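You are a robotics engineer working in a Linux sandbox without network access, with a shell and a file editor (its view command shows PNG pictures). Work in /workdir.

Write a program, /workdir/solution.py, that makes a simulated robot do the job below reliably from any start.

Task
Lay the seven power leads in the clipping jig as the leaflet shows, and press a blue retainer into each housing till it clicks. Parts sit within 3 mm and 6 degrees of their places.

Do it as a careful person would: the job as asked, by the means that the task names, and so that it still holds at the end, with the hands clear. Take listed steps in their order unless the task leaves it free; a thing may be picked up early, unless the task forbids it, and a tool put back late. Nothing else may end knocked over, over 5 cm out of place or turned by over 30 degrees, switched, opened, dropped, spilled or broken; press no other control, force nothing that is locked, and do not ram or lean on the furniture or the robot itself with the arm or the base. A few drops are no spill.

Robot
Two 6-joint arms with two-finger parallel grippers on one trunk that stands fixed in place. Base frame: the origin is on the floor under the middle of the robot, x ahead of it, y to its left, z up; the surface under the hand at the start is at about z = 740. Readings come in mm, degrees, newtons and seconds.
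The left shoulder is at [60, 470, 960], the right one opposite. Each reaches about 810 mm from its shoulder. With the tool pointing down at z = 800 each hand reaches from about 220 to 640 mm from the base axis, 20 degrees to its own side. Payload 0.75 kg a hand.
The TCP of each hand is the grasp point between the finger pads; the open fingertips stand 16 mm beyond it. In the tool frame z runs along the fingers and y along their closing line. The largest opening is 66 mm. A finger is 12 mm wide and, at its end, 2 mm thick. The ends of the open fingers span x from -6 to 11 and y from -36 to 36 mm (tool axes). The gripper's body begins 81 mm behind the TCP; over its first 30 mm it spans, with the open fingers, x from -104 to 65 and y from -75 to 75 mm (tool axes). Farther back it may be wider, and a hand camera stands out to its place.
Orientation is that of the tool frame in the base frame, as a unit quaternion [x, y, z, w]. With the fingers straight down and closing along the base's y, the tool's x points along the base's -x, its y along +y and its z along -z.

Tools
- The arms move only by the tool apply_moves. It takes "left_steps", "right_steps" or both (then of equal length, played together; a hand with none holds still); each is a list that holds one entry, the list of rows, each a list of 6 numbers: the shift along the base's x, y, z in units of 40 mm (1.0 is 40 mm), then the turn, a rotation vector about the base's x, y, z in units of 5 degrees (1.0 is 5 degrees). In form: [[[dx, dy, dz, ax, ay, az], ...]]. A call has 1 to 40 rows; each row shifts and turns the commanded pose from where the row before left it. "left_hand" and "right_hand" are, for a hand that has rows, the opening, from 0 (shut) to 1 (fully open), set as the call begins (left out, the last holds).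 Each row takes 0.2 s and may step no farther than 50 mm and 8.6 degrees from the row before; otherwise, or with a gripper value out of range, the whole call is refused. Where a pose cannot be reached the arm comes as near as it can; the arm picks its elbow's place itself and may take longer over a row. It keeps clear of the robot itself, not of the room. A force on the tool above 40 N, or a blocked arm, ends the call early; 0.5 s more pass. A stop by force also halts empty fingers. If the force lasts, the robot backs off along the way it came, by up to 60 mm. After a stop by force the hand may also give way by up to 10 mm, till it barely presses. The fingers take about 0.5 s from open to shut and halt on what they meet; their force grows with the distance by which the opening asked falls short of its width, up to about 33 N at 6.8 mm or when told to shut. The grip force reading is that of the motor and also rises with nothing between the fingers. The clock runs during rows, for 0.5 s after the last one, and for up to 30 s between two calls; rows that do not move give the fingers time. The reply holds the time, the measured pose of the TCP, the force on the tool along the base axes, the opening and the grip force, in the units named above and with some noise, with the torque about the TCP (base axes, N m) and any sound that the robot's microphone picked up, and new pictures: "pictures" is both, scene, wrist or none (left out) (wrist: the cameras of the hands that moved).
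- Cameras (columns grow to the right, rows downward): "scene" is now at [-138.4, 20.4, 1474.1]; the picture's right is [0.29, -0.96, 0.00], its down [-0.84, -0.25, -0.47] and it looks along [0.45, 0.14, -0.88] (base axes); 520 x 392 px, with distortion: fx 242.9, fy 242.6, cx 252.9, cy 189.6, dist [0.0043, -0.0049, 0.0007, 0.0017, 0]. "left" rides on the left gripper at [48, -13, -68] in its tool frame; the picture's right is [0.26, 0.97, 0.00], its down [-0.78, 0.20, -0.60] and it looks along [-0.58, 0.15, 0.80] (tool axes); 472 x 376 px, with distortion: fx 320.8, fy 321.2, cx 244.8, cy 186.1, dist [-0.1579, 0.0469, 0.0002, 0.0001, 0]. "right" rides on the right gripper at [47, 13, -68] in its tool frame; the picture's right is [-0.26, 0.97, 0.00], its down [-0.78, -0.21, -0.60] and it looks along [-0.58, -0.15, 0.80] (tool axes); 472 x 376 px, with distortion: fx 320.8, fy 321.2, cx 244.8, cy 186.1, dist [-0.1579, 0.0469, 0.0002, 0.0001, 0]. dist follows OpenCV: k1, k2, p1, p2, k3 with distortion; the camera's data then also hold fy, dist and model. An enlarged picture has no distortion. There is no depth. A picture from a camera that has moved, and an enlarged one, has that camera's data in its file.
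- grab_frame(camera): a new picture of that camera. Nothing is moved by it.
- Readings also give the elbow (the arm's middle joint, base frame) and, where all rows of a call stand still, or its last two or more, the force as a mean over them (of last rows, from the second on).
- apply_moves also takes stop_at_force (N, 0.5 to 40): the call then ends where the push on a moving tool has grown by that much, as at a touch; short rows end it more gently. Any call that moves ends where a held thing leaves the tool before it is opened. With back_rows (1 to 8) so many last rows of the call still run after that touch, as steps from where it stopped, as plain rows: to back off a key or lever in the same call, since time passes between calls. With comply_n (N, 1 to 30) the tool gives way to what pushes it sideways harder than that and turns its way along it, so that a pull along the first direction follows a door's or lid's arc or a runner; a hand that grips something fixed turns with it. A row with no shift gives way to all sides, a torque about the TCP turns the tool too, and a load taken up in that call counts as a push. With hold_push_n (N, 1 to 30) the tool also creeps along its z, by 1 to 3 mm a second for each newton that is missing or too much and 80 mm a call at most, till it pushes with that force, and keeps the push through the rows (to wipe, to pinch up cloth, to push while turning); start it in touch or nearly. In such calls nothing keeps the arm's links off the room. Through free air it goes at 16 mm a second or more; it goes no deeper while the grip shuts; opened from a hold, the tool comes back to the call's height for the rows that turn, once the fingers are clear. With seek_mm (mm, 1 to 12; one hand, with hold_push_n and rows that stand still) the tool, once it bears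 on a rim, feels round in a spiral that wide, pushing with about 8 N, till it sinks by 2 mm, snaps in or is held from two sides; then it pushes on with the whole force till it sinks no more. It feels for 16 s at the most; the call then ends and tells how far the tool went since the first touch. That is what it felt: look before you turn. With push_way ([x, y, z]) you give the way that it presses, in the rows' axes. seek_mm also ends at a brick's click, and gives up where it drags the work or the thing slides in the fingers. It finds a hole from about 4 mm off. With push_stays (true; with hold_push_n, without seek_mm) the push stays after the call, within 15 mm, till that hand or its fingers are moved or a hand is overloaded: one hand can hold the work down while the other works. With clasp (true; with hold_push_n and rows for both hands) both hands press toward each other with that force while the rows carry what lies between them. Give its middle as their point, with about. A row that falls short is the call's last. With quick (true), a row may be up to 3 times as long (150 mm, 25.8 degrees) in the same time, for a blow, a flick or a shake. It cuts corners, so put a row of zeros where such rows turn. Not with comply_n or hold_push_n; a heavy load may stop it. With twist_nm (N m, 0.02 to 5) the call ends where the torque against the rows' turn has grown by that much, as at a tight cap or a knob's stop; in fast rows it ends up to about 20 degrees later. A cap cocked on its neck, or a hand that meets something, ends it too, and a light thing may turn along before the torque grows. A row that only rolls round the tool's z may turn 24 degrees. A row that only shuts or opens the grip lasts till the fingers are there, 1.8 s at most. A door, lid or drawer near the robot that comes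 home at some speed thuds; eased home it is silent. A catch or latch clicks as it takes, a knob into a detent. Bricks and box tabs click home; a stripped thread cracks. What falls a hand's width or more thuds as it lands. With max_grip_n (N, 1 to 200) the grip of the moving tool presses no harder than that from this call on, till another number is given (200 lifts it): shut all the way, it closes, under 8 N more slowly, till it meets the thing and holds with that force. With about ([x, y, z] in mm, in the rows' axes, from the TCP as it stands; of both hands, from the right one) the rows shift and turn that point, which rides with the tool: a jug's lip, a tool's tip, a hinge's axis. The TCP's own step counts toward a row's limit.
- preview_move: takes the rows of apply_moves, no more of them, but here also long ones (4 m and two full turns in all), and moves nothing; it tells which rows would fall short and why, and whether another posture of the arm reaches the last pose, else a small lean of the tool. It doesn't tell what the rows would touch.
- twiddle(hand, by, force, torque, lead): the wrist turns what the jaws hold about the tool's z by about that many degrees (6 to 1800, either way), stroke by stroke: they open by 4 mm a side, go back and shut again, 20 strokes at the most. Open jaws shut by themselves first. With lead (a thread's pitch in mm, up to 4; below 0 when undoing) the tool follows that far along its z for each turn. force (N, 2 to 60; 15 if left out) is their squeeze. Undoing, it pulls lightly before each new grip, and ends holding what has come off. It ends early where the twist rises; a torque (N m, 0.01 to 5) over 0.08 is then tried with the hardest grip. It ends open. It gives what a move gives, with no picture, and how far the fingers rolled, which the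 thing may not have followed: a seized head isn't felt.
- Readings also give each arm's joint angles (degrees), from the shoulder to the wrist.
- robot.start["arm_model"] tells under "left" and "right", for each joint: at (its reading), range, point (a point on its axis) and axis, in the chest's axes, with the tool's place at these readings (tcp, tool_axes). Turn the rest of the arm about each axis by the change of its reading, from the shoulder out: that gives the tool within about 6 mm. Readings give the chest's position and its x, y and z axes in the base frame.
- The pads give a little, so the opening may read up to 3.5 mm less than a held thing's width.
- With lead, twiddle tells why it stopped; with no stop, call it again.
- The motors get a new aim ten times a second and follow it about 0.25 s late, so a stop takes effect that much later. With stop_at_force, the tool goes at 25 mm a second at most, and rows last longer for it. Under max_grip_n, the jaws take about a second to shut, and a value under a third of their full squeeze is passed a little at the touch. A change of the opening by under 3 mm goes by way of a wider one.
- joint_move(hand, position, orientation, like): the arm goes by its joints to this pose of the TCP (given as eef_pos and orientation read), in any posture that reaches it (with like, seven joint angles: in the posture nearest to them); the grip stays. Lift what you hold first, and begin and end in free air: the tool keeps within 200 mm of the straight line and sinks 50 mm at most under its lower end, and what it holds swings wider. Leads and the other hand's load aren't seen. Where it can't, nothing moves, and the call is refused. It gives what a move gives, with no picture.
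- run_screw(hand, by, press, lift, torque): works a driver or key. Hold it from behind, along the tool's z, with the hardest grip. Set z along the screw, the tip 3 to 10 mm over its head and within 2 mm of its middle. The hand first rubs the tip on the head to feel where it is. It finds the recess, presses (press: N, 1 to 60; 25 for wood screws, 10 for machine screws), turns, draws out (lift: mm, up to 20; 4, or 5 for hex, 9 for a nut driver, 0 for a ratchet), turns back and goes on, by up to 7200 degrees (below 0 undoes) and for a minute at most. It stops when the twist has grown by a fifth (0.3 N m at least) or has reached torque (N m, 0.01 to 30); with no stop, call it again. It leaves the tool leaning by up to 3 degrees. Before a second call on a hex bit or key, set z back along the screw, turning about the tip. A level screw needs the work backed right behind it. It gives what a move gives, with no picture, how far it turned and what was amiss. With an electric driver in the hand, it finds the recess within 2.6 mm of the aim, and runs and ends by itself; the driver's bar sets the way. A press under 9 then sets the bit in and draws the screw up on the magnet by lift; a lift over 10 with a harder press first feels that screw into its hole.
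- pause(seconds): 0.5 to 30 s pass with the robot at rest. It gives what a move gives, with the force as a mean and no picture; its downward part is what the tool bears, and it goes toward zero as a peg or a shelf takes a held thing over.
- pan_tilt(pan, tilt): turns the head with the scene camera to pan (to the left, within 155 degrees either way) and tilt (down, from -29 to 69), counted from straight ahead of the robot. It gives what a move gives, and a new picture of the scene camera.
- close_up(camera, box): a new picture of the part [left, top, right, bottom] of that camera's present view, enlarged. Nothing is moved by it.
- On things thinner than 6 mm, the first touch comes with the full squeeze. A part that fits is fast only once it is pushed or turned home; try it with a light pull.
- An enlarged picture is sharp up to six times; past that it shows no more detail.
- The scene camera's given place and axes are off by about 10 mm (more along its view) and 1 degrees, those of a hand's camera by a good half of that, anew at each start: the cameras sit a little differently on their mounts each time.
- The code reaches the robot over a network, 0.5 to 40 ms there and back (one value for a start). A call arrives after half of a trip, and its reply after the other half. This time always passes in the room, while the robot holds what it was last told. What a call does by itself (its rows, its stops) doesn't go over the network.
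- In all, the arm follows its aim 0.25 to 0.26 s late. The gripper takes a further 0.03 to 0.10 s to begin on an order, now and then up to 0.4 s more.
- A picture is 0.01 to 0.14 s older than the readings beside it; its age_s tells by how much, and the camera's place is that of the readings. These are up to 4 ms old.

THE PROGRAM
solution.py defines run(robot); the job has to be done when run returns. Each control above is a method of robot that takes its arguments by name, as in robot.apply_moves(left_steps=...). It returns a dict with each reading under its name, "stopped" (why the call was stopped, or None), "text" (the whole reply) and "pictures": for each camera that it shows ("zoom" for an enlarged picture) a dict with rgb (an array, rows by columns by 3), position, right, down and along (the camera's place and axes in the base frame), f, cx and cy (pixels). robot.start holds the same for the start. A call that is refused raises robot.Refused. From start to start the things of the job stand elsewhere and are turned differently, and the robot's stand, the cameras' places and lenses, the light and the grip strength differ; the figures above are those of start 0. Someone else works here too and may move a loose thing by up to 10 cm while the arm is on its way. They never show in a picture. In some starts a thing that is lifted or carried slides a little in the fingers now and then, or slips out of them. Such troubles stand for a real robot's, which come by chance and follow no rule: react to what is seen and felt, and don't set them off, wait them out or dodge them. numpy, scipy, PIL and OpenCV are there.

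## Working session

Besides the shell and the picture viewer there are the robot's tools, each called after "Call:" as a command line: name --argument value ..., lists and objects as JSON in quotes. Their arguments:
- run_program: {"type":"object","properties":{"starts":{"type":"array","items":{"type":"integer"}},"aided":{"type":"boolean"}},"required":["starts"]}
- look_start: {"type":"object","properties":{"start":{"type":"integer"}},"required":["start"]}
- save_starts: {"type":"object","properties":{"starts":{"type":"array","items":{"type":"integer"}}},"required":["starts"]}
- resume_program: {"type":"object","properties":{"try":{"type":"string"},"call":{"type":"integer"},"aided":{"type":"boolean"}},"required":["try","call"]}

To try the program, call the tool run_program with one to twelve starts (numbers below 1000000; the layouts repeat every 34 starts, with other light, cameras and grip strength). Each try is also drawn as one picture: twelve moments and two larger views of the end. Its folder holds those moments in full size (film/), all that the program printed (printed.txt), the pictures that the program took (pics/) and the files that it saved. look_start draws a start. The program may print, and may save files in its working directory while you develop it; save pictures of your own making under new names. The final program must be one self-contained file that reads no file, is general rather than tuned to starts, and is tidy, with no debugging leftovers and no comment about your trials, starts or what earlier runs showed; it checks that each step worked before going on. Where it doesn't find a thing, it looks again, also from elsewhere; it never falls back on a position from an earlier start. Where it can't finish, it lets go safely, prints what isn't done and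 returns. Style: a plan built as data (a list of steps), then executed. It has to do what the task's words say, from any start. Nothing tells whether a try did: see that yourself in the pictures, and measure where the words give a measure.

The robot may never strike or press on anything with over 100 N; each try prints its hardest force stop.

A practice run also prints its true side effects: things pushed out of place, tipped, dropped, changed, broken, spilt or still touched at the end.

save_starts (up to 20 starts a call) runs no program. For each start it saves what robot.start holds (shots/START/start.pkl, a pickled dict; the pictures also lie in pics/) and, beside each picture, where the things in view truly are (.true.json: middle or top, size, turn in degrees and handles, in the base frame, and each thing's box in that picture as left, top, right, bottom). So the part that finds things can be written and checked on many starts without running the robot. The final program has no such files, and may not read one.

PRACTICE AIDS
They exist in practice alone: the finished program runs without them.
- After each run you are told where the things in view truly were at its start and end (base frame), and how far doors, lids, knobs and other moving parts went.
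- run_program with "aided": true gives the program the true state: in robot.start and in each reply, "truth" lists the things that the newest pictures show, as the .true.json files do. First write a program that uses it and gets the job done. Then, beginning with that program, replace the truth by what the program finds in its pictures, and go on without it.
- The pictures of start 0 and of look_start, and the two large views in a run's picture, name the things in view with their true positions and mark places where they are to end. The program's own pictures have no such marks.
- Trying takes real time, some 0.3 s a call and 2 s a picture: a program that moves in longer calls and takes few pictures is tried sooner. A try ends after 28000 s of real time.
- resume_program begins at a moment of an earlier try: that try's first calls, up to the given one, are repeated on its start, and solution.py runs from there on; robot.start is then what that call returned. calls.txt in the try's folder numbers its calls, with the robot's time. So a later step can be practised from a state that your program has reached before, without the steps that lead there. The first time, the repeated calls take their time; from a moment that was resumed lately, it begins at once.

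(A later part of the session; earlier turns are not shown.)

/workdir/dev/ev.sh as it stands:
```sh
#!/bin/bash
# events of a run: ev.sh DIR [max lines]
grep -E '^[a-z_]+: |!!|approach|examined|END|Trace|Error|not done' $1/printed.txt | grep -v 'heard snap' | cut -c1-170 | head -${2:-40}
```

Call:
run_program --starts '[5,0,13]'

```text
start 5: the program ran to its end; ended at 236 s after 234 calls; force stops 0; side effects: none; picture: runs/019_start5/film.png
truly, at the start (base frame, mm): power lead middle [445.0, 333.0, 750.0], turned -90.0 degrees; power lead middle [393.0, 411.0, 750.0], turned -57.0 degrees; power lead middle [511.0, 403.0, 750.0], turned -80.0 degrees; power lead middle [473.0, -34.0, 750.0], turned -99.0 degrees; power lead middle [575.0, -44.0, 750.0], turned -66.0 degrees; power lead middle [659.0, -88.0, 750.0], turned -64.0 degrees; power lead middle [452.0, -160.0, 750.0], turned -91.0 degrees; power lead retainer middle [311.0, 197.0, 754.0], turned -85.0 degrees; power lead retainer middle [312.0, 158.0, 754.0], turned -89.0 degrees; power lead retainer middle [313.0, 117.0, 754.0], turned -85.0 degrees; power lead retainer middle [314.0, 78.0, 754.0], turned -88.0 degrees; power lead retainer middle [315.0, 37.0, 754.0], turned -85.0 degrees; power lead retainer middle [317.0, -3.0, 754.0], turned -86.0 degrees; power lead retainer middle [318.0, -41.0, 754.0], turned -94.0 degrees; pink lead small plug middle [401.0, 514.0, 746.0], turned -90.0 degrees; pink lead large plug middle [450.0, 544.0, 747.0], turned -90.0 degrees
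truly, at the end (base frame, mm): power lead middle [445.0, 333.0, 750.0], turned -90.0 degrees; power lead middle [527.0, 265.0, 758.0], turned -90.0 degrees; power lead middle [511.0, 403.0, 750.0], turned -80.0 degrees; power lead middle [527.0, 145.0, 758.0], turned -90.0 degrees; power lead middle [575.0, -44.0, 750.0], turned -66.0 degrees; power lead middle [659.0, -88.0, 750.0], turned -64.0 degrees; power lead middle [452.0, -160.0, 750.0], turned -91.0 degrees; power lead retainer middle [522.0, 265.0, 758.0], turned -90.0 degrees; power lead retainer middle [312.0, 158.0, 754.0], turned -89.0 degrees; power lead retainer middle [313.0, 117.0, 754.0], turned -85.0 degrees; power lead retainer middle [522.0, 145.0, 758.0], turned -90.0 degrees; power lead retainer middle [315.0, 37.0, 754.0], turned -85.0 degrees; power lead retainer middle [317.0, -3.0, 754.0], turned -86.0 degrees; power lead retainer middle [318.0, -41.0, 754.0], turned -94.0 degrees; retainer rest middle [314.0, 78.0, 745.0], turned -88.0 degrees; leaflet middle [733.0, 210.0, 873.0], turned -94.0 degrees
.  4.  3.]
 222.6   mv l tip [-68.7   0.7  42.3] err [ 0.8  0.7 -0.2] b [-0.6  0.5  0.5] F [ 7. -5. -6.] w 0.0
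 223.9    fit#72 call 221 jig sup 0.93/725 d [-0.04  0.07 -0.06  0.04 -0.   -0.01] chi 0.4
 223.9    fit#73 call 222 hou sup 0.74/96 d [-0.29 -0.03  0.49  1.28  0.02  0.34] chi 0.5
 223.9    fit#74 call 222 ret sup 0.81/31 d [ 0.87  0.08 -0.05  0.18 -0.81  0.31] chi 0.6
 223.9 examined 0 3 
 223.9 inspect 3 call 222
 226.2   mv l tip [-69.1   0.1  80.9] err [ 0.6 -0.6  0.9] b [-0.6  0.5  0.5] F [ 0.  0. -5.] w 52.9
 228.9   mv l tip [-63.2 139.   44.7] err [ 0.3 -1.2 -0.3] b [0. 0. 0.] F [ 1. -1.  2.] w 52.9
 229.8    fit#75 call 227 jig sup 0.86/349 d [ 0.3  -0.34  0.12 -0.01 -0.03 -0.01] chi 0.5
 229.8    fit#76 call 228 hou sup 0.95/64 d [ 0.29 -0.33  0.37  0.13 -0.25  0.13] chi 0.5
 229.8    fit#77 call 228 ret sup 0.96/28 d [ 1.12 -0.01 -0.11 -0.06 -3.26  0.36] chi 1.7
 229.8 examined 3 3 
 229.8 inspect 0 call 228
 232.1   mv l tip [-62.3 139.1  80.7] err [ 1.3 -0.1  0.7] b [0. 0. 0.] F [ 1. -0. -5.] w 52.9
 234.7   mv l tip [-63.2  18.4  46.6] err [ 0.3 -1.8  1.6] b [0. 0. 0.] F [-3.  2.  4.] w 52.9
 235.6    fit#78 call 233 jig sup 0.89/658 d [-0.1   0.15  0.03  0.01  0.01  0.01] chi 0.3
 235.6    fit#79 call 234 hou sup 0.99/70 d [ 0.23 -0.04  0.35  0.2  -0.07  0.14] chi 0.3
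 235.6    fit#80 call 234 ret sup 1.00/28 d [ 1.07  0.04 -0.11 -0.15 -3.19  0.11] chi 1.7
 235.6 examined 0 3 
 235.6 left errors [-1.99 -2.21 -0.2   0.01 -0.02 -0.13 -0.36  0.34 -0.06 -0.08 -1.03  5.1  -0.05  0.   -0.1  -0.01  2.79 -0.67 -0.64  0.01 -0.5   0.41]
 235.6 right errors [-5.52 -9.78 -1.15 -0.02 -0.12 -0.77 -1.31  0.31  0.14  0.92  1.72 -2.61 -0.31 -0.06  0.3  -1.57  4.08  2.72  4.55  1.   -1.85 -0.2 ]
 235.6 END {-3: 0, -2: 0, -1: 0, 0: 3, 1: 0, 2: 0, 3: 3} calls 234

start 0: the program ran to its end; ended at 212 s after 208 calls; force stops 0; side effects: none; picture: runs/019_start0/film.png
truly, at the start (base frame, mm): power lead middle [525.0, 306.0, 750.0], turned -87.0 degrees; power lead middle [467.0, 411.0, 750.0], turned -92.0 degrees; power lead middle [602.0, 449.0, 750.0], turned -121.0 degrees; power lead middle [545.0, -40.0, 750.0], turned -95.0 degrees; power lead middle [532.0, -86.0, 750.0], turned -99.0 degrees; power lead middle [661.0, -152.0, 750.0], turned -108.0 degrees; power lead middle [536.0, -165.0, 750.0], turned -83.0 degrees; power lead retainer middle [406.0, 211.0, 754.0], turned -98.0 degrees; power lead retainer middle [398.0, 172.0, 754.0], turned -102.0 degrees; power lead retainer middle [390.0, 132.0, 754.0], turned -99.0 degrees; power lead retainer middle [383.0, 94.0, 754.0], turned -101.0 degrees; power lead retainer middle [375.0, 54.0, 754.0], turned -99.0 degrees; power lead retainer middle [367.0, 15.0, 754.0], turned -100.0 degrees; power lead retainer middle [359.0, -23.0, 754.0], turned -107.0 degrees; retainer rest middle [382.0, 94.0, 745.0], turned -101.0 degrees; pink lead small plug middle [451.0, 514.0, 746.0], turned -90.0 degrees
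truly, at the end (base frame, mm): power lead middle [525.0, 306.0, 750.0], turned -87.0 degrees; power lead middle [467.0, 411.0, 750.0], turned -92.0 degrees; power lead middle [577.0, 265.0, 758.0], turned -90.0 degrees; power lead middle [577.0, 145.0, 758.0], turned -91.0 degrees; power lead middle [532.0, -86.0, 750.0], turned -99.0 degrees; power lead middle [661.0, -152.0, 750.0], turned -108.0 degrees; power lead middle [536.0, -165.0, 750.0], turned -83.0 degrees; power lead retainer middle [572.0, 265.0, 758.0], turned -90.0 degrees; power lead retainer middle [398.0, 172.0, 754.0], turned -102.0 degrees; power lead retainer middle [390.0, 133.0, 754.0], turned -99.0 degrees; power lead retainer middle [572.0, 146.0, 758.0], turned -91.0 degrees; power lead retainer middle [374.0, 54.0, 754.0], turned -99.0 degrees; power lead retainer middle [366.0, 15.0, 754.0], turned -100.0 degrees; power lead retainer middle [359.0, -23.0, 754.0], turned -107.0 degrees; retainer rest middle [382.0, 94.0, 745.0], turned -101.0 degrees; leaflet middle [815.0, 174.0, 873.0], turned -109.0 degrees
 0.4  -0. ]
 198.9   mv l tip [-61.3   1.5  42.1] err [-0.8  1.6 -1.5] b [-0.4 -0.7  0.2] F [ 6. -4. -5.] w 33.9
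 200.0    fit#67 call 195 jig sup 0.94/448 d [-0.22 -0.1  -0.04 -0.    0.02  0.01] chi 0.5
 200.0    fit#68 call 196 hou sup 0.92/102 d [-0.2   0.48  0.4   0.51 -0.11 -1.1 ] chi 0.8
 200.0    fit#69 call 196 ret sup 1.00/31 d [ 1.24  0.1  -0.08  0.26 -4.12  0.26] chi 2.1
 200.0 examined 0 3 
 200.0 inspect 3 call 196
 202.3   mv l tip [-60.3  -1.4  81.3] err [ 0.9 -3.   1.3] b [-0.8  0.2 -0.6] F [ 1.  0. -5.] w 52.6
 204.7   mv l tip [-80.7 134.1  43.3] err [-0.3 -0.  -1.7] b [0. 0. 0.] F [0. 0. 4.] w 52.6
 205.6    fit#70 call 201 jig sup 0.83/102 d [-0.16  0.04 -0.21 -0.01  0.04  0.05] chi 0.3
 205.6    fit#71 call 202 hou sup 0.97/75 d [ 0.29 -0.26  0.22  0.1  -0.21  0.42] chi 0.4
 205.6    fit#72 call 202 ret sup 1.00/28 d [ 1.08 -0.11 -0.09  0.03 -3.26  0.37] chi 1.7
 205.6 examined 3 3 
 205.6 inspect 0 call 202
 207.7   mv l tip [-79.8 133.1  81.4] err [ 0.7 -1.   1.4] b [0. 0. 0.] F [ 3. -0. -6.] w 52.6
 210.3   mv l tip [-79.4  12.9  45.2] err [ 1.  -1.3  0.2] b [0. 0. 0.] F [-6.  5.  2.] w 52.6
 211.2    fit#73 call 207 jig sup 0.91/298 d [ 0.05  0.1  -0.02  0.01 -0.03  0.03] chi 0.3
 211.2    fit#74 call 208 hou sup 0.88/83 d [-0.08  0.55  0.37  0.1  -0.24 -1.24] chi 0.9
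 211.2    fit#75 call 208 ret sup 0.96/28 d [ 1.05  0.05 -0.05 -0.05 -3.38 -0.24] chi 1.7
 211.2 examined 0 3 
 211.2 left errors [18.44 -7.02 -0.67 -0.03  0.02 -0.59 -0.72  0.38 -0.49  2.81  1.99  2.75 -0.16  0.07  0.11  0.08  3.09 -0.42  1.26 -0.14  0.56  0.19]
 211.2 right errors [ 7.54  6.08 -0.22 -0.01 -0.02 -0.02 -0.14  0.32  0.43 -3.2   0.22  1.37 -0.17  0.01  0.21 -0.13  0.35 -0.09  1.72  0.29 -0.38  0.11]
 211.2 END {-3: 0, -2: 0, -1: 0, 0: 3, 1: 0, 2: 0, 3: 3} calls 208

start 13: the program ran to its end; ended at 271 s after 237 calls; force stops 0; side effects: none; picture: runs/019_start13/film.png
truly, at the start (base frame, mm): power lead middle [442.0, 236.0, 750.0], turned -87.0 degrees; power lead middle [491.0, 280.0, 750.0], turned -98.0 degrees; power lead middle [394.0, 324.0, 750.0], turned -88.0 degrees; power lead middle [602.0, -71.0, 750.0], turned -59.0 degrees; power lead middle [405.0, -168.0, 750.0], turned -108.0 degrees; power lead middle [481.0, -231.0, 750.0], turned -118.0 degrees; power lead middle [376.0, -275.0, 750.0], turned -102.0 degrees; power lead retainer middle [234.0, 196.0, 754.0], turned -79.0 degrees; power lead retainer middle [238.0, 157.0, 754.0], turned -84.0 degrees; power lead retainer middle [243.0, 117.0, 754.0], turned -80.0 degrees; power lead retainer middle [248.0, 78.0, 754.0], turned -83.0 degrees; power lead retainer middle [253.0, 37.0, 754.0], turned -80.0 degrees; power lead retainer middle [258.0, -2.0, 754.0], turned -81.0 degrees; power lead retainer middle [262.0, -40.0, 754.0], turned -89.0 degrees; retainer rest middle [248.0, 78.0, 745.0], turned -83.0 degrees; pink lead small plug middle [351.0, 414.0, 746.0], turned -90.0 degrees
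truly, at the end (base frame, mm): power lead middle [442.0, 236.0, 750.0], turned -86.0 degrees; power lead middle [491.0, 280.0, 750.0], turned -98.0 degrees; power lead middle [477.0, 165.0, 758.0], turned -90.0 degrees; power lead middle [602.0, -71.0, 750.0], turned -59.0 degrees; power lead middle [405.0, -168.0, 750.0], turned -108.0 degrees; power lead middle [481.0, -231.0, 750.0], turned -118.0 degrees; power lead middle [477.0, -75.0, 758.0], turned -90.0 degrees; power lead retainer middle [472.0, 165.0, 759.0], turned -90.0 degrees; power lead retainer middle [231.0, 162.0, 754.0], turned -83.0 degrees; power lead retainer middle [237.0, 122.0, 754.0], turned -78.0 degrees; power lead retainer middle [243.0, 83.0, 754.0], turned -81.0 degrees; power lead retainer middle [249.0, 42.0, 754.0], turned -79.0 degrees; power lead retainer middle [255.0, 2.0, 754.0], turned -80.0 degrees; power lead retainer middle [472.0, -75.0, 758.0], turned -90.0 degrees; orange lead small plug middle [351.0, 493.0, 746.0], turned -90.0 degrees; orange test lead middle [298.0, 511.0, 743.0]
43.2 -120.5   45.4] err [ 0.3  0.7 -1.2] b [-0.  -0.4  0.2] F [ 2.  1. -6.] w 33.9
 253.7    fit#83 call 222 jig sup 0.76/223 d [ 0.7   0.4  -0.65 -0.14 -0.16 -0.07] chi 1.4
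 253.7    fit#84 call 223 hou sup 0.85/85 d [ 0.09  0.12 -0.01  1.07 -1.48 -0.48] chi 0.5
 253.7    fit#85 call 223 ret sup 0.93/28 d [ 0.77 -0.02 -0.06  0.13  0.76  0.65] chi 0.6
 253.7 examined -3 3 
 253.7 inspect 3 call 223
 255.8   mv r tip [ -43.1 -120.    79.8] err [ 0.6  0.5 -0.2] b [ 0.1  0.  -0.5] F [ 4.  5. -4.] w 52.8
 261.2   mv l tip [-77.3 136.3  44.1] err [-1.2  0.7 -0.9] b [0. 0. 0.] F [ 1. -0.  4.] w 52.8
 262.1    fit#86 call 229 jig sup 0.83/208 d [ 0.2   0.03  0.01  0.05 -0.02 -0.01] chi 0.4
 262.1    fit#87 call 230 hou sup 0.75/71 d [-0.48 -0.3  -0.17  0.41 -2.84  0.01] chi 0.8
 262.1    fit#88 call 230 ret sup 1.00/26 d [ 2.66 -0.23  0.02  0.15 -1.57  0.76] chi 1.2
 262.1 examined 3 3 
 262.1 inspect -3 call 230
 264.3   mv l tip [-78.4 137.3  79.8] err [-0.7  0.9 -0.2] b [0. 0. 0.] F [ 0. -1. -6.] w 52.8
 269.3   mv r tip [ -77.5 -130.4   44.1] err [ 0.9 -1.8 -0.9] b [0. 0. 0.] F [1. 1. 3.] w 52.8
 270.2    fit#89 call 236 jig sup 0.82/156 d [ 0.19 -0.05  0.24 -0.06 -0.05  0.06] chi 0.4
 270.2    fit#90 call 237 hou sup 0.95/75 d [ 0.32 -0.06  0.37  0.43  0.1  -0.41] chi 0.4
 270.2    fit#91 call 237 ret sup 1.00/28 d [ 1.06  0.02 -0.14 -0.1  -3.29  0.12] chi 1.7
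 270.2 examined -3 3 
 270.2 left errors [-10.14   5.28  -0.42  -0.01  -0.02   0.13   0.11   0.28  -0.18  -0.98  -0.58   1.34  -0.09  -0.02  -0.17   0.35   1.82   1.12  -0.28  -0.32   0.26   0.06]
 270.2 right errors [-3.42  0.62 -0.45  0.   -0.02 -0.34 -0.42  0.08 -0.07  2.05  1.11 -0.15 -0.07  0.07  0.19  0.05  2.38  0.56  0.29  0.24 -0.41  0.  ]
 270.2 END {-3: 3, -2: 0, -1: 0, 0: 0, 1: 0, 2: 0, 3: 3} calls 237
```

```bash
cd /workdir; for s in 5 0 13; do echo == $s; dev/ev.sh runs/019_start$s 30; done; awk '$1>95 && $1<150' runs/019_start5/printed.txt | cut -c1-170
```

```text
== 5
  35.5 approach left lead [-170.  262.   -6.    0.    0.   32.] cost 0.0 grasp [  0. -25.   0.] skew 0 end [-36. 120.   0.   0.   0.   0.]  stretch 284 436 call 39
  64.7 examined 3 1 
  64.7 approach left lead [ -90. -178.   -6.    0.    0.   -9.] cost 1.0 grasp [  0. -30.   0.] skew 0 end [-36.   0.   0.   0.   0.   0.]  stretch 580 490 call 64
  94.3 examined 0 1 
  94.3 approach left retainer [-247.   52.    4.    0.    0.   13.] cost 0.1 grasp [  0. -30.   0.] skew 0 end [-36. 120.   6.   0.   0.   0.]  stretch 332 409 call 88
 132.2   !! heard pop
 135.3 examined 3 2 
 157.3 examined 3 3 
 157.3 approach left retainer [-244.  -67.    4.    0.    0.    0.] cost 0.0 grasp [  0. -30.   0.] skew 0 end [-36.   0.   6.   0.   0.   0.]  stretch 418 480 call 154
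 201.9 examined 0 2 
 223.9 examined 0 3 
 229.8 examined 3 3 
 235.6 examined 0 3 
 235.6 END {-3: 0, -2: 0, -1: 0, 0: 3, 1: 0, 2: 0, 3: 3} calls 234
== 0
  34.5 approach left lead [-11. 306.  -6.   0.   0. -30.] cost 0.0 grasp [  0. -25.   0.] skew 0 end [-36. 120.   0.   0.   0.   0.]  stretch 463 469 call 39
  67.7 examined 3 1 
  67.7 approach left lead [ -70. -184.   -6.    0.    0.   -4.] cost 27.5 grasp [  0. -50.   0.] skew -8 end [-36.   0.   0.   0.   0.   0.]  stretch 574 478 call 66
  99.7 examined 0 1 
  99.7 approach left retainer [-202.   65.    4.    0.    0.    4.] cost 0.3 grasp [  0. -30.   0.] skew 0 end [-36. 120.   6.   0.   0.   0.]  stretch 349 441 call 90
 135.8   !! heard pop
 140.1 examined 3 2 
 162.3 examined 3 3 
 162.3 approach left retainer [-226.  -52.    4.    0.    0.  -10.] cost 0.0 grasp [  0. -30.   0.] skew 0 end [-36.   0.   6.   0.   0.   0.]  stretch 409 508 call 155
 200.0 examined 0 3 
 205.6 examined 3 3 
 211.2 examined 0 3 
 211.2 END {-3: 0, -2: 0, -1: 0, 0: 3, 1: 0, 2: 0, 3: 3} calls 208
== 13
  35.7 approach left lead [-120.  278.   -6.    0.    0.    2.] cost 1.9 grasp [  0. -30.   0.] skew 0 end [-36. 120.   0.   0.   0.   0.]  stretch 274 436 call 39
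  66.5 examined 3 1 
  66.5 approach right lead [-138. -317.   -6.    0.    0.  -13.] cost 0.0 grasp [  0. -25.   0.] skew 0 end [ -36. -120.    0.    0.    0.    0.]  stretch 313 512 call 64
  97.4 examined -3 1 
  97.4 approach left retainer [-274.  150.    4.    0.    0.   13.] cost 11.6 grasp [ 0. -3.  0.] skew 0 end [-36. 120.   6.   0.   0.   0.]  stretch 319 497 call 89
 106.1 approach left retainer [-269.  111.    4.    0.    0.    9.] cost 11.6 grasp [ 0. -3.  0.] skew 0 end [-36. 120.   6.   0.   0.   0.]  stretch 354 497 call 95
 112.0 approach left retainer [-273.  152.    0.    0.   -0.   11.] cost 28.0 grasp [ -16.   -0. -179.] skew 0 end [-120.  278.   -6.    0.    0.  -60.] RELAY stretch 336
 132.1   !! left hand out of reach, approached as far as the arm can row 15 (row 15: joint 6 at its end (1 is at the shoulder); short by 7.0 mm and 2.0 degrees)
 147.7 approach left retainer [-120.  278.   -6.    0.    0.  -60.] cost 0.0 grasp [  0. -30.   0.] skew 0 end [-36. 120.   6.   0.   0.   0.]  stretch 278 427 call 118
 150.1   !! left hand out of reach, approached as far as the arm can row 3 (row 3: the arm would meet the robot's body; short by 18.0 mm and 6.0 degrees)
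clip: the retainer is not where it was seen
 161.9 approach left retainer [-276.  114.    4.    0.    0.    9.] cost 11.6 grasp [ 0. -3.  0.] skew 0 end [-36. 120.   6.   0.   0.   0.]  stretch 349 497 call 132
 167.7 approach left retainer [-226.  186.    4.    0.    0.   -4.] cost 5.8 grasp [  0. -20.   0.] skew 0 end [-36. 120.   6.   0.   0.   0.]  stretch 274 451 call 136
 208.2 examined 3 3 
 208.2 approach right retainer [-247.  -83.    4.    0.    0.    2.] cost 8.5 grasp [ 0. -3.  0.] skew 0 end [ -36. -120.    6.    0.    0.    0.]  stretch 468 555 call 1
 253.7 examined -3 3 
 262.1 examined 3 3 
 270.2 examined -3 3 
 270.2 END {-3: 3, -2: 0, -1: 0, 0: 0, 1: 0, 2: 0, 3: 3} calls 237
  97.5   mv l tip [-47.3   0.1  83.3] err [ 0.3 -1.2  3.3] b [-0.2 -0.3 -0.4] F [ 2. -3. -5.] w 53.2
 100.5   mv l tip [-275.5   45.9   46.3] err [ 0.   0.9 -0.6] b [0. 0. 0.] F [-0. -1.  2.] w 53.2
 100.5    sight retainer 0.81(-246,12,4) 0.52(-247,51,17)
 100.5    fit#37 call 92 ret sup 0.92/84 d [  2.12   0.71  -3.16   1.32  -0.82 -11.1 ] chi 2.1
 100.5    fit#38 call 92 ret sup 0.93/84 d [ 2.8   0.68 -3.31  1.19 -0.83 -7.43] chi 1.5
 100.5    fit#39 call 93 ret sup 1.00/84 d [-0.59 -0.22  0.76 -0.81 -0.54 -0.03] chi 0.5
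 100.5    fit#40 call 93 ret sup 0.99/83 d [-0.32 -0.1   0.19  0.12 -0.41  0.13] chi 0.9
 100.5    measured [-245.46   52.42    1.62    0.14   -0.4     5.65]
 100.5    spotted [-245.46   52.42    1.62    0.14   -0.4     5.65] True
 103.1   mv l tip [-259.8   51.6   18.4] err [-0.2  0.6 -0. ] b [ 0.   0.5 -0.3] F [ 1. -1.  1.] w 30.2
 103.1    fit#41 call 95 ret sup 0.99/81 d [-0.97 -0.52  0.89  0.26  1.89  0.33] chi 0.7
 103.1    fit#42 call 95 ret sup 0.94/81 d [ 0.95  0.09 -0.56  0.15  0.25  0.09] chi 0.7
 103.1    measured [-245.45   51.99    1.95    0.13    0.26    6.08]
 105.1   mv l tip [-252.    51.1    7.2] err [-0.  -0.2  0.8] b [-0.1  0.8 -0.3] F [-2.  2.  2.] w 30.2
 105.8   mv l tip [-251.8   51.1    6.4] err [ 0.2 -0.2  0.5] b [-0.1  0.7  0.1] F [-0. -1.  3.] w 30.2
 109.1   mv l tip [-251.9   51.9   31.4] err [ 0.   0.4 -0.8] b [-0.   0.6  0.4] F [ 3. -4. -5.] w 19.0 held [-245.6   52.8   27.     0.2    0.4    6. ]
 109.1    fit#43 call 100 ret sup 0.98/43 d [-1.32  0.48  0.97 -0.06  2.84  0.19] chi 1.4
 112.7   mv l tip [-89.9 118.5  30. ] err [ 0.3 -1.1 -1.1] b [ 0.   0.8 -0.1] F [-4.  2.  1.] w 19.0 held [-84.7 118.9  26.9   0.    0.3  -0. ]
 112.7    fit#44 call 102 jig sup 0.90/305 d [ 0.13 -0.03  0.78 -0.05 -0.05  0.01] chi 0.5
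 112.7    fit#45 call 103 ret sup 0.95/43 d [ 0.31  0.56 -0.13 -0.16 -0.11  0.28] chi 1.4
 114.7   mv l tip [-83.8 119.1  13.5] err [ 0.3 -0.3 -0.1] b [ 0.2  0.2 -0.7] F [-4.  2.  3.] w 19.0 held [-78.2 119.7  10.2   0.2   0.2  -0. ]
 116.1   mv l tip [-69.9 119.    9.3] err [-0.8 -0.5 -0.3] b [ 0.3  0.  -0.8] F [-5.  3.  2.] w 19.0 held [-64.4 119.6   6.    0.2   0.1   0. ]
 116.1    fit#46 call 106 jig sup 0.90/249 d [-0.2   0.02 -0.46  0.02  0.   -0.02] chi 1.0
 116.1    fit#47 call 107 ret sup 1.00/43 d [-0.14  0.38  0.38 -0.39 -1.44 -0.03] chi 1.0
 116.1    fit#48 call 107 hou sup 0.91/45 d [ 0.21  0.57  0.38  0.1  -0.   -1.39] chi 2.3
 116.1    seen [-36.33 120.4    0.05   0.     0.01  -1.35]
 117.4   nudge [ 2.   0.5 -0.2] tip [-68.4 119.3   9.8] F [-6.  3.  3.] held [-62.9 119.7   6.8  -0.2  -1.3  -0.2]
 118.1   nudge [ 2.   0.2 -0.5] tip [-65.9 119.2   9.1] F [-5.  2.  2.] held [-60.5 119.5   6.2  -0.2  -1.3  -0.2]
 118.8   nudge [ 2.   0.3 -0.1] tip [-64.1 119.4   9.9] F [-6.  3.  3.] held [-58.7 119.8   7.   -0.2  -1.4  -0.3]
 119.6   nudge [ 2.   0.2 -0.6] tip [-61.8 118.6   8.5] F [-6.  2.  4.] held [-56.3 119.    5.5  -0.2  -1.4  -0.3]
 120.3   nudge [2.  0.6 0.3] tip [-59.5 119.9   8.9] F [-6.  3.  3.] held [-54.1 120.3   6.   -0.2  -1.4  -0.2]
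 121.1   nudge [ 2.  -0.1  0. ] tip [-57.4 119.6   8.8] F [-5.  3.  4.] held [-51.9 120.    5.9  -0.3  -1.4  -0.3]
 121.8   nudge [2.  0.  0.1] tip [-54.9 120.3   8.7] F [-5.  4.  3.] held [-49.5 120.7   5.8  -0.1  -1.4  -0.1]
 122.5   nudge [ 2.  -0.4  0.1] tip [-53.6 119.8   8.2] F [-6.  2.  3.] held [-48.2 120.2   5.3  -0.2  -1.4  -0.2]
 123.3   nudge [ 2.  -0.1  0.5] tip [-51.1 119.    8.8] F [-4.  3.  4.] held [-45.6 119.3   5.9  -0.3  -1.4  -0.3]
 124.0   nudge [2. 0. 0.] tip [-48.9 119.1   9. ] F [-6.  2.  3.] held [-43.4 119.5   6.1  -0.3  -1.4  -0.3]
 124.7   nudge [2. 0. 0.] tip [-46.  119.1   9.2] F [-5.  3.  3.] held [-40.6 119.5   6.3  -0.4  -1.4  -0.2]
 125.5   nudge [2. 0. 0.] tip [-45.2 119.2   9.6] F [-4.  3.  2.] held [-39.7 119.5   6.7  -0.4  -1.4  -0.3]
 126.2   nudge [2. 0. 0.] tip [-43.3 119.1   9.2] F [-6.  4.  2.] held [-37.9 119.5   6.2  -0.4  -1.4  -0.3]
 127.0   nudge [2. 0. 0.] tip [-41.7 119.2   8.8] F [-7.  4.  4.] held [-36.3 119.5   5.8  -0.5  -1.4  -0.2]
 127.7   nudge [2. 0. 0.] tip [-41.5 119.2   8.7] F [-12.   5.   6.] held [-36.1 119.6   5.8  -0.3  -1.2  -0.3]
 128.4   nudge [2. 0. 0.] tip [-41.1 119.1   8.1] F [-18.   8.  10.] held [-35.7 119.5   5.1  -0.2  -1.   -0.1]
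 129.2   lean 2 tip [-41.1 119.2   8.2] F [-19.   6.  10.] held [-35.7 119.6   5.2  -0.2  -0.9  -0.3]
 129.9   !! heard snap
 129.9   lean 4 tip [-40.8 119.1   8.1] F [-19.   5.  10.] held [-35.4 119.5   5.1  -0.2  -1.    0.1]
 130.8   lean 0 tip [-40.9 119.1   8.1] F [-15.   4.  11.] held [-35.5 119.6   5.2  -0.1  -1.    0.1]
 132.2   !! heard pop
 134.1   mv l tip [-55.7 119.8  45.1] err [2.3 1.  1.4] b [-0.2 -0.2 -1. ] F [ 6. -3. -6.] w 33.8
 135.3    fit#49 call 130 jig sup 0.87/429 d [ 0.21 -0.2   0.3  -0.07 -0.02  0.05] chi 0.5
 135.3    fit#50 call 131 hou sup 0.98/105 d [ 0.42 -0.17  0.12  0.27 -0.4  -0.05] chi 0.4
 135.3    fit#51 call 131 ret sup 0.88/48 d [-2.57  0.03 -0.13  0.24 -0.77  2.23] chi 1.4
 135.3 examined 3 2 
 135.3 press 3 call 131
 137.5   mv l tip [-57.2 120.1  81.3] err [-0.3 -0.1  1.3] b [ 1.   0.3 -0.3] F [ 1.  2. -5.] w 52.9
 140.4   mv l tip [-84.6 120.1  37.9] err [-0.2  0.1  0.3] b [0. 0. 0.] F [ 1. -0.  3.] w 52.9
 140.4    fit#52 call 135 jig sup 0.90/394 d [-0.21 -0.13 -0.06 -0.    0.01 -0.02] chi 0.3
 142.7   mv l tip [-84.8 120.6  10.9] err [-0.3  0.6 -0.6] b [-0.1  0.1  0.1] F [1. 0. 2.] w 0.0
 144.1   mv l tip [-69.9 118.8   6.4] err [-0.4 -1.2 -1.1] b [-0.3  0.4 -0.2] F [-5.  3.  3.] w 0.0
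 144.8   nudge [2.  0.7 0.7] tip [-67.9 120.    6.9] F [-5.  3.  3.]
 145.5   nudge [2.  0.  0.4] tip [-65.4 119.7   7.5] F [-5.  3.  3.]
 146.3   nudge [2.  0.2 0. ] tip [-64.1 119.7   7.8] F [-5.  2.  3.]
 147.0   nudge [ 2.   0.2 -0.1] tip [-61.5 120.6   7.4] F [-5.  3.  2.]
 147.7   nudge [ 2.  -0.4  0.1] tip [-59.1 119.7   8.7] F [-5.  3.  3.]
 148.5   nudge [2. 0. 0.] tip [-57.7 120.4   8.2] F [-5.  2.  3.]
 149.2   nudge [2. 0. 0.] tip [-55.3 119.7   8.3] F [-6.  3.  4.]
 149.9   nudge [2. 0. 0.] tip [-53.6 119.5   8.2] F [-6.  3.  3.]
```

```bash
cd /workdir; f(){ awk -v a=$2 -v b=$3 '$1>a && $1<b' runs/019_start$1/printed.txt | grep -E 'nudge|lean|heard|examined|ret sup|hou sup| mv ' | cut -c1-150; echo; }; f 5 150 158; f 5 190 202; f 5 217 222;  f 0 129 141; f 0 154 160; f 0 191 200
```

```text
 150.7   nudge [2. 0. 0.] tip [-52.  119.7   8.2] F [-7.  3.  3.]
 151.4   nudge [2. 0. 0.] tip [-51.6 119.    7.3] F [-6.  4.  3.]
 152.2   !! heard snap
 152.2   nudge [2. 0. 0.] tip [-50.5 118.6   7.6] F [-7.  2.  2.]
 152.9   lean 2 tip [-49.9 117.    7.1] F [-9.  0.  4.]
 153.6   lean 0 tip [-49.9 116.8   7.1] F [-9.  0.  6.]
 156.0   mv l tip [-68.  121.1  43.7] err [1.4 1.1 1.2] b [-0.6 -0.2 -0.8] F [ 6. -3. -5.] w 0.0
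 157.3    fit#54 call 154 hou sup 0.91/97 d [ 0.13 -0.02  0.34  1.27 -0.21  0.1 ] chi 0.4
 157.3    fit#55 call 154 ret sup 0.94/31 d [ 0.68  0.03 -0.03  0.46 -1.15 -0.04] chi 0.8
 157.3 examined 3 3 

 190.8   lean 2 tip [-41.5  -1.1   8.5] F [-13.   9.   6.] held [-36.3  -0.5   5.    0.5   0.3   0. ]
 191.8   lean 4 tip [-41.1  -1.3   8.5] F [-13.   4.   7.] held [-35.9  -0.7   4.9   0.2   0.1   0.3]
 192.7   lean 6 tip [-41.1  -1.2   8.4] F [-13.   2.   8.] held [-35.9  -0.6   4.8   0.3   0.1   0.1]
 193.6   lean 8 tip [-41.   -1.2   8.3] F [-21.  10.   8.] held [-35.9  -0.7   4.7   0.4   0.1   0. ]
 194.6   lean 10 tip [-40.9  -1.3   8.3] F [-20.   6.   7.] held [-35.7  -0.7   4.7   0.2   0.2   0.2]
 195.5   lean 13 tip [-40.9  -1.2   8.3] F [-22.   5.   7.] held [-35.7  -0.7   4.7   0.4   0.2  -0. ]
 197.4   lean 0 tip [-41.1  -1.1   8.4] F [-11.   7.   7.] held [-36.   -0.5   4.8   0.4   0.1   0.3]
 200.7   mv l tip [-57.7   1.9  41.9] err [ 0.6  1.6 -0.9] b [-0.5 -0.5 -0.2] F [ 7. -6. -6.] w 33.8
 201.9    fit#69 call 199 hou sup 0.84/102 d [-0.19 -0.16  0.33  1.15 -0.1   0.95] chi 0.6
 201.9    fit#70 call 199 ret sup 0.79/48 d [-2.16  0.13 -0.21 -0.09 -1.07  2.1 ] chi 1.4
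 201.9 examined 0 2 

 217.1   nudge [2. 0. 0.] tip [-51.5  -0.9   6.5] F [-6.  5.  2.]
 217.8   nudge [2. 0. 0.] tip [-51.2  -1.7   6.2] F [-7.  6.  3.]
 218.6   !! heard snap
 218.6   nudge [2. 0. 0.] tip [-50.6  -2.2   6.6] F [-8.  5.  3.]
 219.5   lean 2 tip [-50.1  -2.3   5.3] F [-7.  5.  2.]
 220.4   lean 0 tip [-50.1  -2.4   5.4] F [-9.  4.  3.]

 129.3   nudge [2.  0.2 0.5] tip [-52.4 119.8  10.7] F [-6.  3.  2.] held [-47.1 120.1   7.2   0.    0.3  -0.1]
 130.0   nudge [2. 0. 0.] tip [-50.9 119.6  10.4] F [-6.  3.  2.] held [-45.6 119.9   6.8   0.1   0.4  -0.1]
 130.7   nudge [2. 0. 0.] tip [-48.2 120.    9.9] F [-6.  3.  3.] held [-42.9 120.3   6.4   0.1   0.5  -0.1]
 131.4   nudge [2. 0. 0.] tip [-46.4 120.    9.9] F [-7.  3.  3.] held [-41.1 120.3   6.4   0.1   0.5  -0.1]
 132.2   nudge [2. 0. 0.] tip [-44.7 120.2   9.4] F [-6.  3.  3.] held [-39.4 120.5   5.9   0.2   0.5  -0.1]
 132.9   nudge [2. 0. 0.] tip [-41.9 119.8  10.1] F [-6.  3.  3.] held [-36.6 120.1   6.5   0.1   0.5  -0.1]
 133.6   nudge [2. 0. 0.] tip [-41.2 119.4   9.4] F [-8.  4.  3.] held [-35.9 119.7   5.9   0.2   0.6  -0.1]
 134.3   nudge [2. 0. 0.] tip [-40.7 119.5   8.5] F [-13.   4.   6.] held [-35.5 119.8   5.    0.2   0.8   0. ]
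 135.0   !! heard snap
 135.0   lean 2 tip [-40.6 119.2   8.6] F [-12.   4.   6.] held [-35.3 119.6   5.    0.3   0.7   0.2]
 135.8   !! heard pop
 135.8   lean 0 tip [-40.7 119.    8.5] F [-10.   4.   8.] held [-35.5 119.3   4.9   0.4   0.7  -0. ]
 139.0   mv l tip [-58.  120.3  42.7] err [ 1.3  0.4 -0.8] b [-1.2 -0.3  0.2] F [ 7. -4. -5.] w 33.9
 140.1    fit#49 call 131 hou sup 0.92/104 d [ 0.09 -0.29  0.21  0.52 -0.03  0.83] chi 0.5
 140.1    fit#50 call 131 ret sup 0.76/62 d [-7.11  0.29 -0.06  0.13 -3.16  0.79] chi 2.5
 140.1 examined 3 2 

 154.6   nudge [2. 0. 0.] tip [-55.3 119.2   6.7] F [-6.  3.  3.]
 155.3   nudge [2. 0. 0.] tip [-52.8 121.    5.9] F [-6.  3.  3.]
 156.0   nudge [2. 0. 0.] tip [-51.3 120.    5.5] F [-6.  3.  4.]
 156.8   nudge [2. 0. 0.] tip [-51.1 119.4   4.4] F [-8.  4.  3.]
 157.5   !! heard snap
 157.5   nudge [2. 0. 0.] tip [-50.  118.9   3.6] F [-11.   4.   5.]
 158.2   lean 2 tip [-49.5 119.    3.1] F [-11.   4.   5.]
 158.9   lean 0 tip [-49.7 118.4   3.3] F [-9.  3.  5.]

 191.5   nudge [2. 0. 0.] tip [-46.3  -0.6   8.7] F [-7.  6.  3.] held [-40.6  -0.2   5.8   0.3   0.2  -0.2]
 192.2   nudge [2. 0. 0.] tip [-45.5  -0.4   8.8] F [-7.  6.  3.] held [-39.7  -0.1   5.8   0.2   0.2  -0.2]
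 192.9   nudge [2. 0. 0.] tip [-42.8  -0.6   8.8] F [-7.  5.  5.] held [-37.1  -0.2   5.8   0.2   0.2  -0. ]
 193.6   !! heard snap
 193.6   nudge [2. 0. 0.] tip [-41.7  -0.8   8.7] F [-11.   7.   5.] held [-36.   -0.4   5.7   0.4   0.4  -0. ]
 194.5   lean 2 tip [-41.5  -0.7   8.8] F [-11.   8.   6.] held [-35.8  -0.3   5.8   0.4   0.4  -0.1]
 195.4   lean 0 tip [-41.5  -0.8   8.8] F [-4.  2.  6.] held [-35.7  -0.4   5.9   0.4   0.4  -0. ]
 198.9   mv l tip [-61.3   1.5  42.1] err [-0.8  1.6 -1.5] b [-0.4 -0.7  0.2] F [ 6. -4. -5.] w 33.9
```

```bash
cd /workdir; awk '$1>97 && $1<209' runs/019_start13/printed.txt | grep -v nudge | cut -c1-200
```

```text
  97.4    fit#33 call 88 jig sup 0.84/377 d [ 0.25 -0.15  0.4  -0.01 -0.06 -0.02] chi 1.2
  97.4    fit#34 call 89 hou sup 0.97/115 d [-0.37 -0.21  0.09  0.04 -0.1   0.07] chi 0.3
  97.4    fit#35 call 89 ret sup 0.65/17 d [ 8.37 -0.13  0.09  0.11  0.24 -0.01] chi 2.1
  97.4 examined -3 1 
  97.4 clip 3 call 89
  97.4 insert 3 call 89
  97.4 approach left retainer [-274.  150.    4.    0.    0.   13.] cost 11.6 grasp [ 0. -3.  0.] skew 0 end [-36. 120.   6.   0.   0.   0.]  stretch 319 497 call 89
 100.8   mv r tip [ -46.4 -120.2   80.4] err [0.6 1.1 0.4] b [-0.1 -0.3 -0.1] F [ 2.  1. -6.] w 53.1
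 106.1   mv l tip [-284.1  146.9   50.4] err [ 0.9 -0.1 -0.3] b [0. 0. 0.] F [ 0. -1.  4.] w 53.1
 106.1    sight retainer 0.80(-274,151,13) 0.71(-268,112,8)
 106.1    fit#36 call 94 ret sup 0.88/94 d [ 1.22  0.78 -3.02  3.08 -3.08 -1.36] chi 0.8
 106.1    fit#37 call 94 ret sup 0.90/94 d [ 1.92  1.95 -3.15  3.   -3.01 -1.37] chi 1.0
 106.1    fit#38 call 95 ret sup 0.92/98 d [ 0.16 -0.05 -0.72 -1.9   1.46 -0.24] chi 0.7
 106.1    fit#39 call 95 ret sup 0.94/98 d [-0.1  -0.1  -0.04  0.19 -0.23 -0.18] chi 0.6
 106.1    measured [-272.7   151.76    0.1     0.21   -0.21   11.18]
 106.1    spotted [-272.7   151.76    0.1     0.21   -0.21   11.18] False
 106.1 approach left retainer [-269.  111.    4.    0.    0.    9.] cost 11.6 grasp [ 0. -3.  0.] skew 0 end [-36. 120.   6.   0.   0.   0.]  stretch 354 497 call 95
 109.6   mv l tip [-284.8  147.7   79.7] err [-0.7  0.8 -0.3] b [ 0.5 -0.1 -0.2] F [ 0. -0. -5.] w 53.1
 112.0   mv l tip [-281.2  110.9   49.8] err [-1.   1.6 -0.9] b [0. 0. 0.] F [-0.  0.  4.] w 53.1
 112.0    sight retainer 0.78(-269,112,8) 0.66(-275,151,13) 0.63(-264,73,15)
 112.0    fit#40 call 99 ret sup 0.95/94 d [ 0.87  0.89 -3.36  2.96 -3.06 -0.86] chi 0.8
 112.0    fit#41 call 99 ret sup 0.95/94 d [ 1.34  2.05 -3.51  2.81 -2.98 -1.85] chi 1.0
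 112.0    fit#42 call 100 ret sup 0.95/98 d [ 0.26  0.1  -0.97 -0.75  1.41 -0.03] chi 0.5
 112.0    fit#43 call 100 ret sup 0.94/98 d [-0.09 -0.22 -0.07  0.16 -0.25 -0.51] chi 0.7
 112.0    measured [-268.13  113.22   -0.37    0.17   -0.24    6.59]
 112.0    spotted [-268.13  113.22   -0.37    0.17   -0.24    6.59] False
 112.0 approach left retainer [-273.  152.    0.    0.   -0.   11.] cost 28.0 grasp [ -16.   -0. -179.] skew 0 end [-120.  278.   -6.    0.    0.  -60.] RELAY stretch 336 382 call 100
 115.8   mv l tip [-281.2  110.6   80.5] err [-0.1 -0.3  0.5] b [-0.5  0.9 -0.5] F [ 0. -0. -6.] w 53.1
 120.6   mv l tip [-272.8  151.8   46.3] err [ 0.3  0.3 -0.5] b [0. 0. 0.] F [ 1. -2.  3.] w 53.1
 120.6    sight retainer
 120.6    fit#44 call 104 ret sup 0.80/122 d [-6.88 -2.93 -1.06  0.79  2.36 -0.18] chi 2.3
 120.6    fit#45 call 105 ret sup 0.95/126 d [ 0.58  0.14  1.15  0.62 -1.23 -0.45] chi 0.6
 120.6    fit#46 call 105 ret sup 0.94/126 d [ 0.15 -0.06  0.17  0.68  0.21  0.17] chi 1.4
 120.6    measured [-278.13  147.77    0.3     0.66    0.28   10.71]
 120.6    spotted [-278.13  147.77    0.3     0.66    0.28   10.71] True
 123.0   mv l tip [-283.4  147.2   17.8] err [-0.1  0.6  0.4] b [ 0.2  0.1 -0.3] F [ 1. -2.  3.] w 30.1
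 123.0    fit#47 call 107 ret sup 0.96/126 d [ 0.2   0.3   0.62  0.78  0.62 -0.08] chi 0.4
 123.0    fit#48 call 107 ret sup 0.96/126 d [ 0.08 -0.07  0.05  0.62  0.18  0.1 ] chi 1.3
 123.0    measured [-277.89  148.04    0.97    0.6     0.24   10.74]
 125.1   mv l tip [-286.   146.5    4.3] err [-0.2 -0.   0.5] b [ 0.1  0.5 -0. ] F [ 1. -2.  5.] w 30.1
 128.3   mv l tip [-286.6  146.3   29.7] err [-0.3 -0.1 -1.2] b [-0.   0.5  0.2] F [-0.  2. -7.] w 18.9 held [-278.5  147.8   26.4    0.9    0.5   10.5]
 128.3    fit#49 call 111 ret sup 0.92/111 d [ 1.84 -0.78  1.53  0.65 -1.39 -3.9 ] chi 3.4
 132.1   !! left hand out of reach, approached as far as the arm can row 15 (row 15: joint 6 at its end (1 is at the shoulder); short by 7.0 mm and 2.0 degrees)
 132.1   mv l tip [-185.2  235.4   29.6] err [-60.3 -50.9  -0.5] b [-0.2  0.5 -0.4] F [-6.  4.  1.] w 18.9 held [-177.   229.7   27.4    0.6    0.4  -34.2]
 132.1 put_down left [-120.  278.   -6.  -60.] call 112
 135.4   mv l tip [-182.4  236.2    8.2] err [-57.5 -50.1   0.1] b [-1.8 -1.2 -0.8] F [-2.  2.  2.] w 18.9 held [-174.1  230.5    6.1    1.    -0.   -34.1]
 135.4    fit#50 call 114 ret sup 0.84/110 d [ 0.11 -0.75 -0.03  0.73 -0.82 -3.81] chi 3.2
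 142.1   mv l tip [-180.3  238.    -4.3] err [-55.4 -48.3  -0. ] b [-3.5 -2.8 -0.8] F [-5.  4.  1.] w 18.9 held [-172.   232.3   -6.5    1.5   -0.5  -34.2]
 147.7   mv l tip [-282.1  143.4   34. ] err [-56.  -47.1  -0.4] b [-3.5 -2.8 -0.8] F [-0.  0. -6.] w 33.9
 147.7 approach left retainer [-120.  278.   -6.    0.    0.  -60.] cost 0.0 grasp [  0. -30.   0.] skew 0 end [-36. 120.   6.   0.   0.   0.]  stretch 278 427 call 118
 150.1   !! left hand out of reach, approached as far as the arm can row 3 (row 3: the arm would meet the robot's body; short by 18.0 mm and 6.0 degrees)
 150.1   mv l tip [-306.8  118.8   47.7] err [-24.7 -24.6 -32.3] b [-4.  -4.  -1.1] F [ 2. -1. -5.] w 33.9
 155.5   mv l tip [-134.4  302.4   37.7] err [ 0.1 -0.3  0.9] b [0. 0. 0.] F [ 1. -1.  2.] w 52.8
 155.5    sight retainer
 155.5    fit#51 call 122 ret sup 0.38/71 d [-19.59  -7.72  26.46   3.97  15.35   0.53] chi 7.0
 155.5    fit#52 call 123 ret sup 0.51/68 d [ 1.3  -0.87  0.41  0.59  6.18 -0.76] chi 1.9
 155.5 recover call 123
 155.5 clip 3 call 123
 155.5 survey call 123
 157.8   mv l tip [-134.8  302.1   79.5] err [-0.4 -0.3 -0.5] b [ 0.  -0.2  0.5] F [-1. -0. -5.] w 52.8
 161.9    sight lead 0.97(-71,189,4) 0.96(-22,235,-7) 0.94(-35,120,0) 0.93(-36,-121,0) 0.93(-108,-211,-17) 0.89(-31,-273,-28) 0.69(90,-120,26)
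 161.9    sight retainer 0.77(-258,-6,9) 0.76(-264,34,9) 0.76(-270,73,13) 0.75(-247,-83,2) 0.75(-253,-45,9) 0.74(-276,114,9) 0.68(-226,186,-4)
 161.9 insert 3 call 132
 161.9 approach left retainer [-276.  114.    4.    0.    0.    9.] cost 11.6 grasp [ 0. -3.  0.] skew 0 end [-36. 120.   6.   0.   0.   0.]  stretch 349 497 call 132
 167.7   mv l tip [-288.2  114.5   50. ] err [-1.1  2.2 -0.7] b [0. 0. 0.] F [-0.  1.  2.] w 52.8
 167.7    sight retainer 0.81(-275,115,9) 0.59(-269,75,15)
 167.7    fit#53 call 135 ret sup 0.94/94 d [ 0.43  0.19 -3.26  2.08 -3.18 -0.39] chi 0.8
 167.7    fit#54 call 135 ret sup 0.94/94 d [ 1.8   1.24 -3.5   1.83 -3.08 -0.43] chi 0.8
 167.7    fit#55 call 136 ret sup 0.95/98 d [ 0.05  0.16 -0.44 -0.1   1.76  0.22] chi 0.5
 167.7    fit#56 call 136 ret sup 0.94/98 d [ 0.06 -0.12 -0.39  0.29 -0.23 -0.56] chi 0.8
 167.7    measured [-274.62  115.59   -0.07    0.31   -0.2     8.27]
 167.7    spotted [-274.62  115.59   -0.07    0.31   -0.2     8.27] False
 167.7 approach left retainer [-226.  186.    4.    0.    0.   -4.] cost 5.8 grasp [  0. -20.   0.] skew 0 end [-36. 120.   6.   0.   0.   0.]  stretch 274 451 call 136
 171.2   mv l tip [-287.7  114.    80.1] err [ 0.5 -0.5  0.1] b [-0.6  1.2 -0.4] F [ 0.  0. -6.] w 52.8
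 173.9   mv l tip [-233.   185.9   43.9] err [-0.3 -0.2  0.7] b [0. 0. 0.] F [ 0. -2.  3.] w 52.8
 173.9    sight retainer
 173.9    fit#57 call 140 ret sup 0.88/90 d [  6.     5.39 -11.95   3.2   -1.82  -2.94] chi 2.8
 173.9    fit#58 call 141 ret sup 0.98/98 d [ 1.11  0.05 -1.7  -2.6  -0.18 -0.56] chi 0.9
 173.9    fit#59 call 141 ret sup 0.98/95 d [-0.6  -0.17  0.59  0.06 -0.45  0.06] chi 1.0
 173.9    measured [-218.91  190.43   -9.02    0.03   -0.46   -7.49]
 173.9    spotted [-218.91  190.43   -9.02    0.03   -0.46   -7.49] True
 176.3   mv l tip [-225.9  191.1    5.7] err [-0.1 -0.2 -0.3] b [-0.2 -0.1  0.4] F [ 0. -2.  3.] w 29.8
 176.3    fit#60 call 143 ret sup 0.97/92 d [-0.63 -0.49  1.18  0.44  2.35  0.03] chi 0.8
 176.3    fit#61 call 143 ret sup 0.97/92 d [ 0.35  0.01 -0.29  0.17  0.98 -0.26] chi 2.0
 176.3    measured [-219.26  190.     -8.13    0.24    0.97   -7.71]
 177.7   mv l tip [-227.4  192.3   -4.6] err [-1.3  1.4 -0.2] b [-0.2 -0.2  0.2] F [-6.  6. 10.] w 30.1
 178.4   mv l tip [-227.3  192.3   -4.6] err [-1.2  1.4  0.3] b [-0.9  0.6  0.1] F [-7.  9. 11.] w 30.1
 179.2   mv l tip [-227.3  191.7   -4.6] err [-1.2  0.8  0.3] b [-1.6  1.3  0.2] F [-8.  9. 11.] w 29.4
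 182.6   mv l tip [-224.3  188.7   30.1] err [ 1.7 -1.4 -1. ] b [-2.2  1.7  0.4] F [ 0.  2. -6.] w 18.9 held [-216.3  187.    26.6   -0.     1.    -7.3]
 182.6    fit#62 call 149 ret sup 0.96/57 d [-0.91  0.36  0.67 -0.73  1.23  0.17] chi 1.1
 185.9   mv l tip [-91.8 119.4  30.7] err [ 0.6 -0.3  0.1] b [-1.3  1.  -0.2] F [-6.  6.  2.] w 18.9 held [-84.4 119.7  28.1   0.1   0.1  -0.4]
 185.9    fit#63 call 151 jig sup 0.72/130 d [0.02 0.91 0.88 0.09 0.02 0.3 ] chi 0.8
 185.9    fit#64 call 152 ret sup 0.98/58 d [ 0.1   0.31 -0.1  -1.13 -0.04  0.04] chi 1.1
 187.9   mv l tip [-85.9 120.2  12.8] err [ 0.1  0.5 -0.2] b [-1.   0.8 -0.1] F [-4.  4.  4.] w 18.9 held [-78.4 120.5  10.1  -0.    0.   -0. ]
 189.2   mv l tip [-70.7 119.9   8.5] err [ 0.3  0.2 -0.5] b [-0.9  1.1 -0.3] F [-6.  6.  3.] w 18.9 held [-63.2 120.2   5.8   0.2   0.2  -0.1]
 189.2    fit#65 call 155 jig sup 0.73/88 d [-0.24  0.14 -0.13  0.03 -0.06 -0.02] chi 0.6
 189.2    fit#66 call 156 ret sup 0.97/58 d [-0.18  0.35  0.14 -1.09  0.24 -0.4 ] chi 1.2
 189.2    fit#67 call 156 hou sup 0.67/36 d [ 0.35 -0.52  0.06  0.04 -0.03 -0.31] chi 1.2
 189.2    seen [-36.29 119.66   0.     0.02  -0.    -0.29]
 200.5   !! heard snap
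 201.2   lean 2 tip [-41.9 119.1   7.5] F [-8.  5.  3.] held [-34.7 119.5   4.9   0.3   0.7  -0.3]
 201.9   lean 0 tip [-41.9 119.1   7.5] F [-8.  6.  5.] held [-34.7 119.5   4.9   0.3   0.7  -0.3]
 206.2   mv l tip [-54.7 116.9  44.7] err [ 1.3 -0.9 -0.2] b [-0.8  1.2 -0.6] F [ 7. -5. -5.] w 33.9
 208.2    fit#68 call 177 jig sup 0.88/360 d [ 0.55 -0.18 -0.81  0.02 -0.06  0.05] chi 2.3
 208.2    fit#69 call 178 hou sup 0.91/107 d [ 0.04 -0.39  0.64  0.69 -0.21  0.02] chi 0.6
 208.2    fit#70 call 178 ret sup 0.97/31 d [ 0.88  0.   -0.06  0.05 -3.11  0.56] chi 1.6
 208.2 examined 3 3 
 208.2 clip -3 call 178
 208.2 insert -3 call 178
 208.2 approach right retainer [-247.  -83.    4.    0.    0.    2.] cost 8.5 grasp [ 0. -3.  0.] skew 0 end [ -36. -120.    6.    0.    0.    0.]  stretch 468 555 call 178
```

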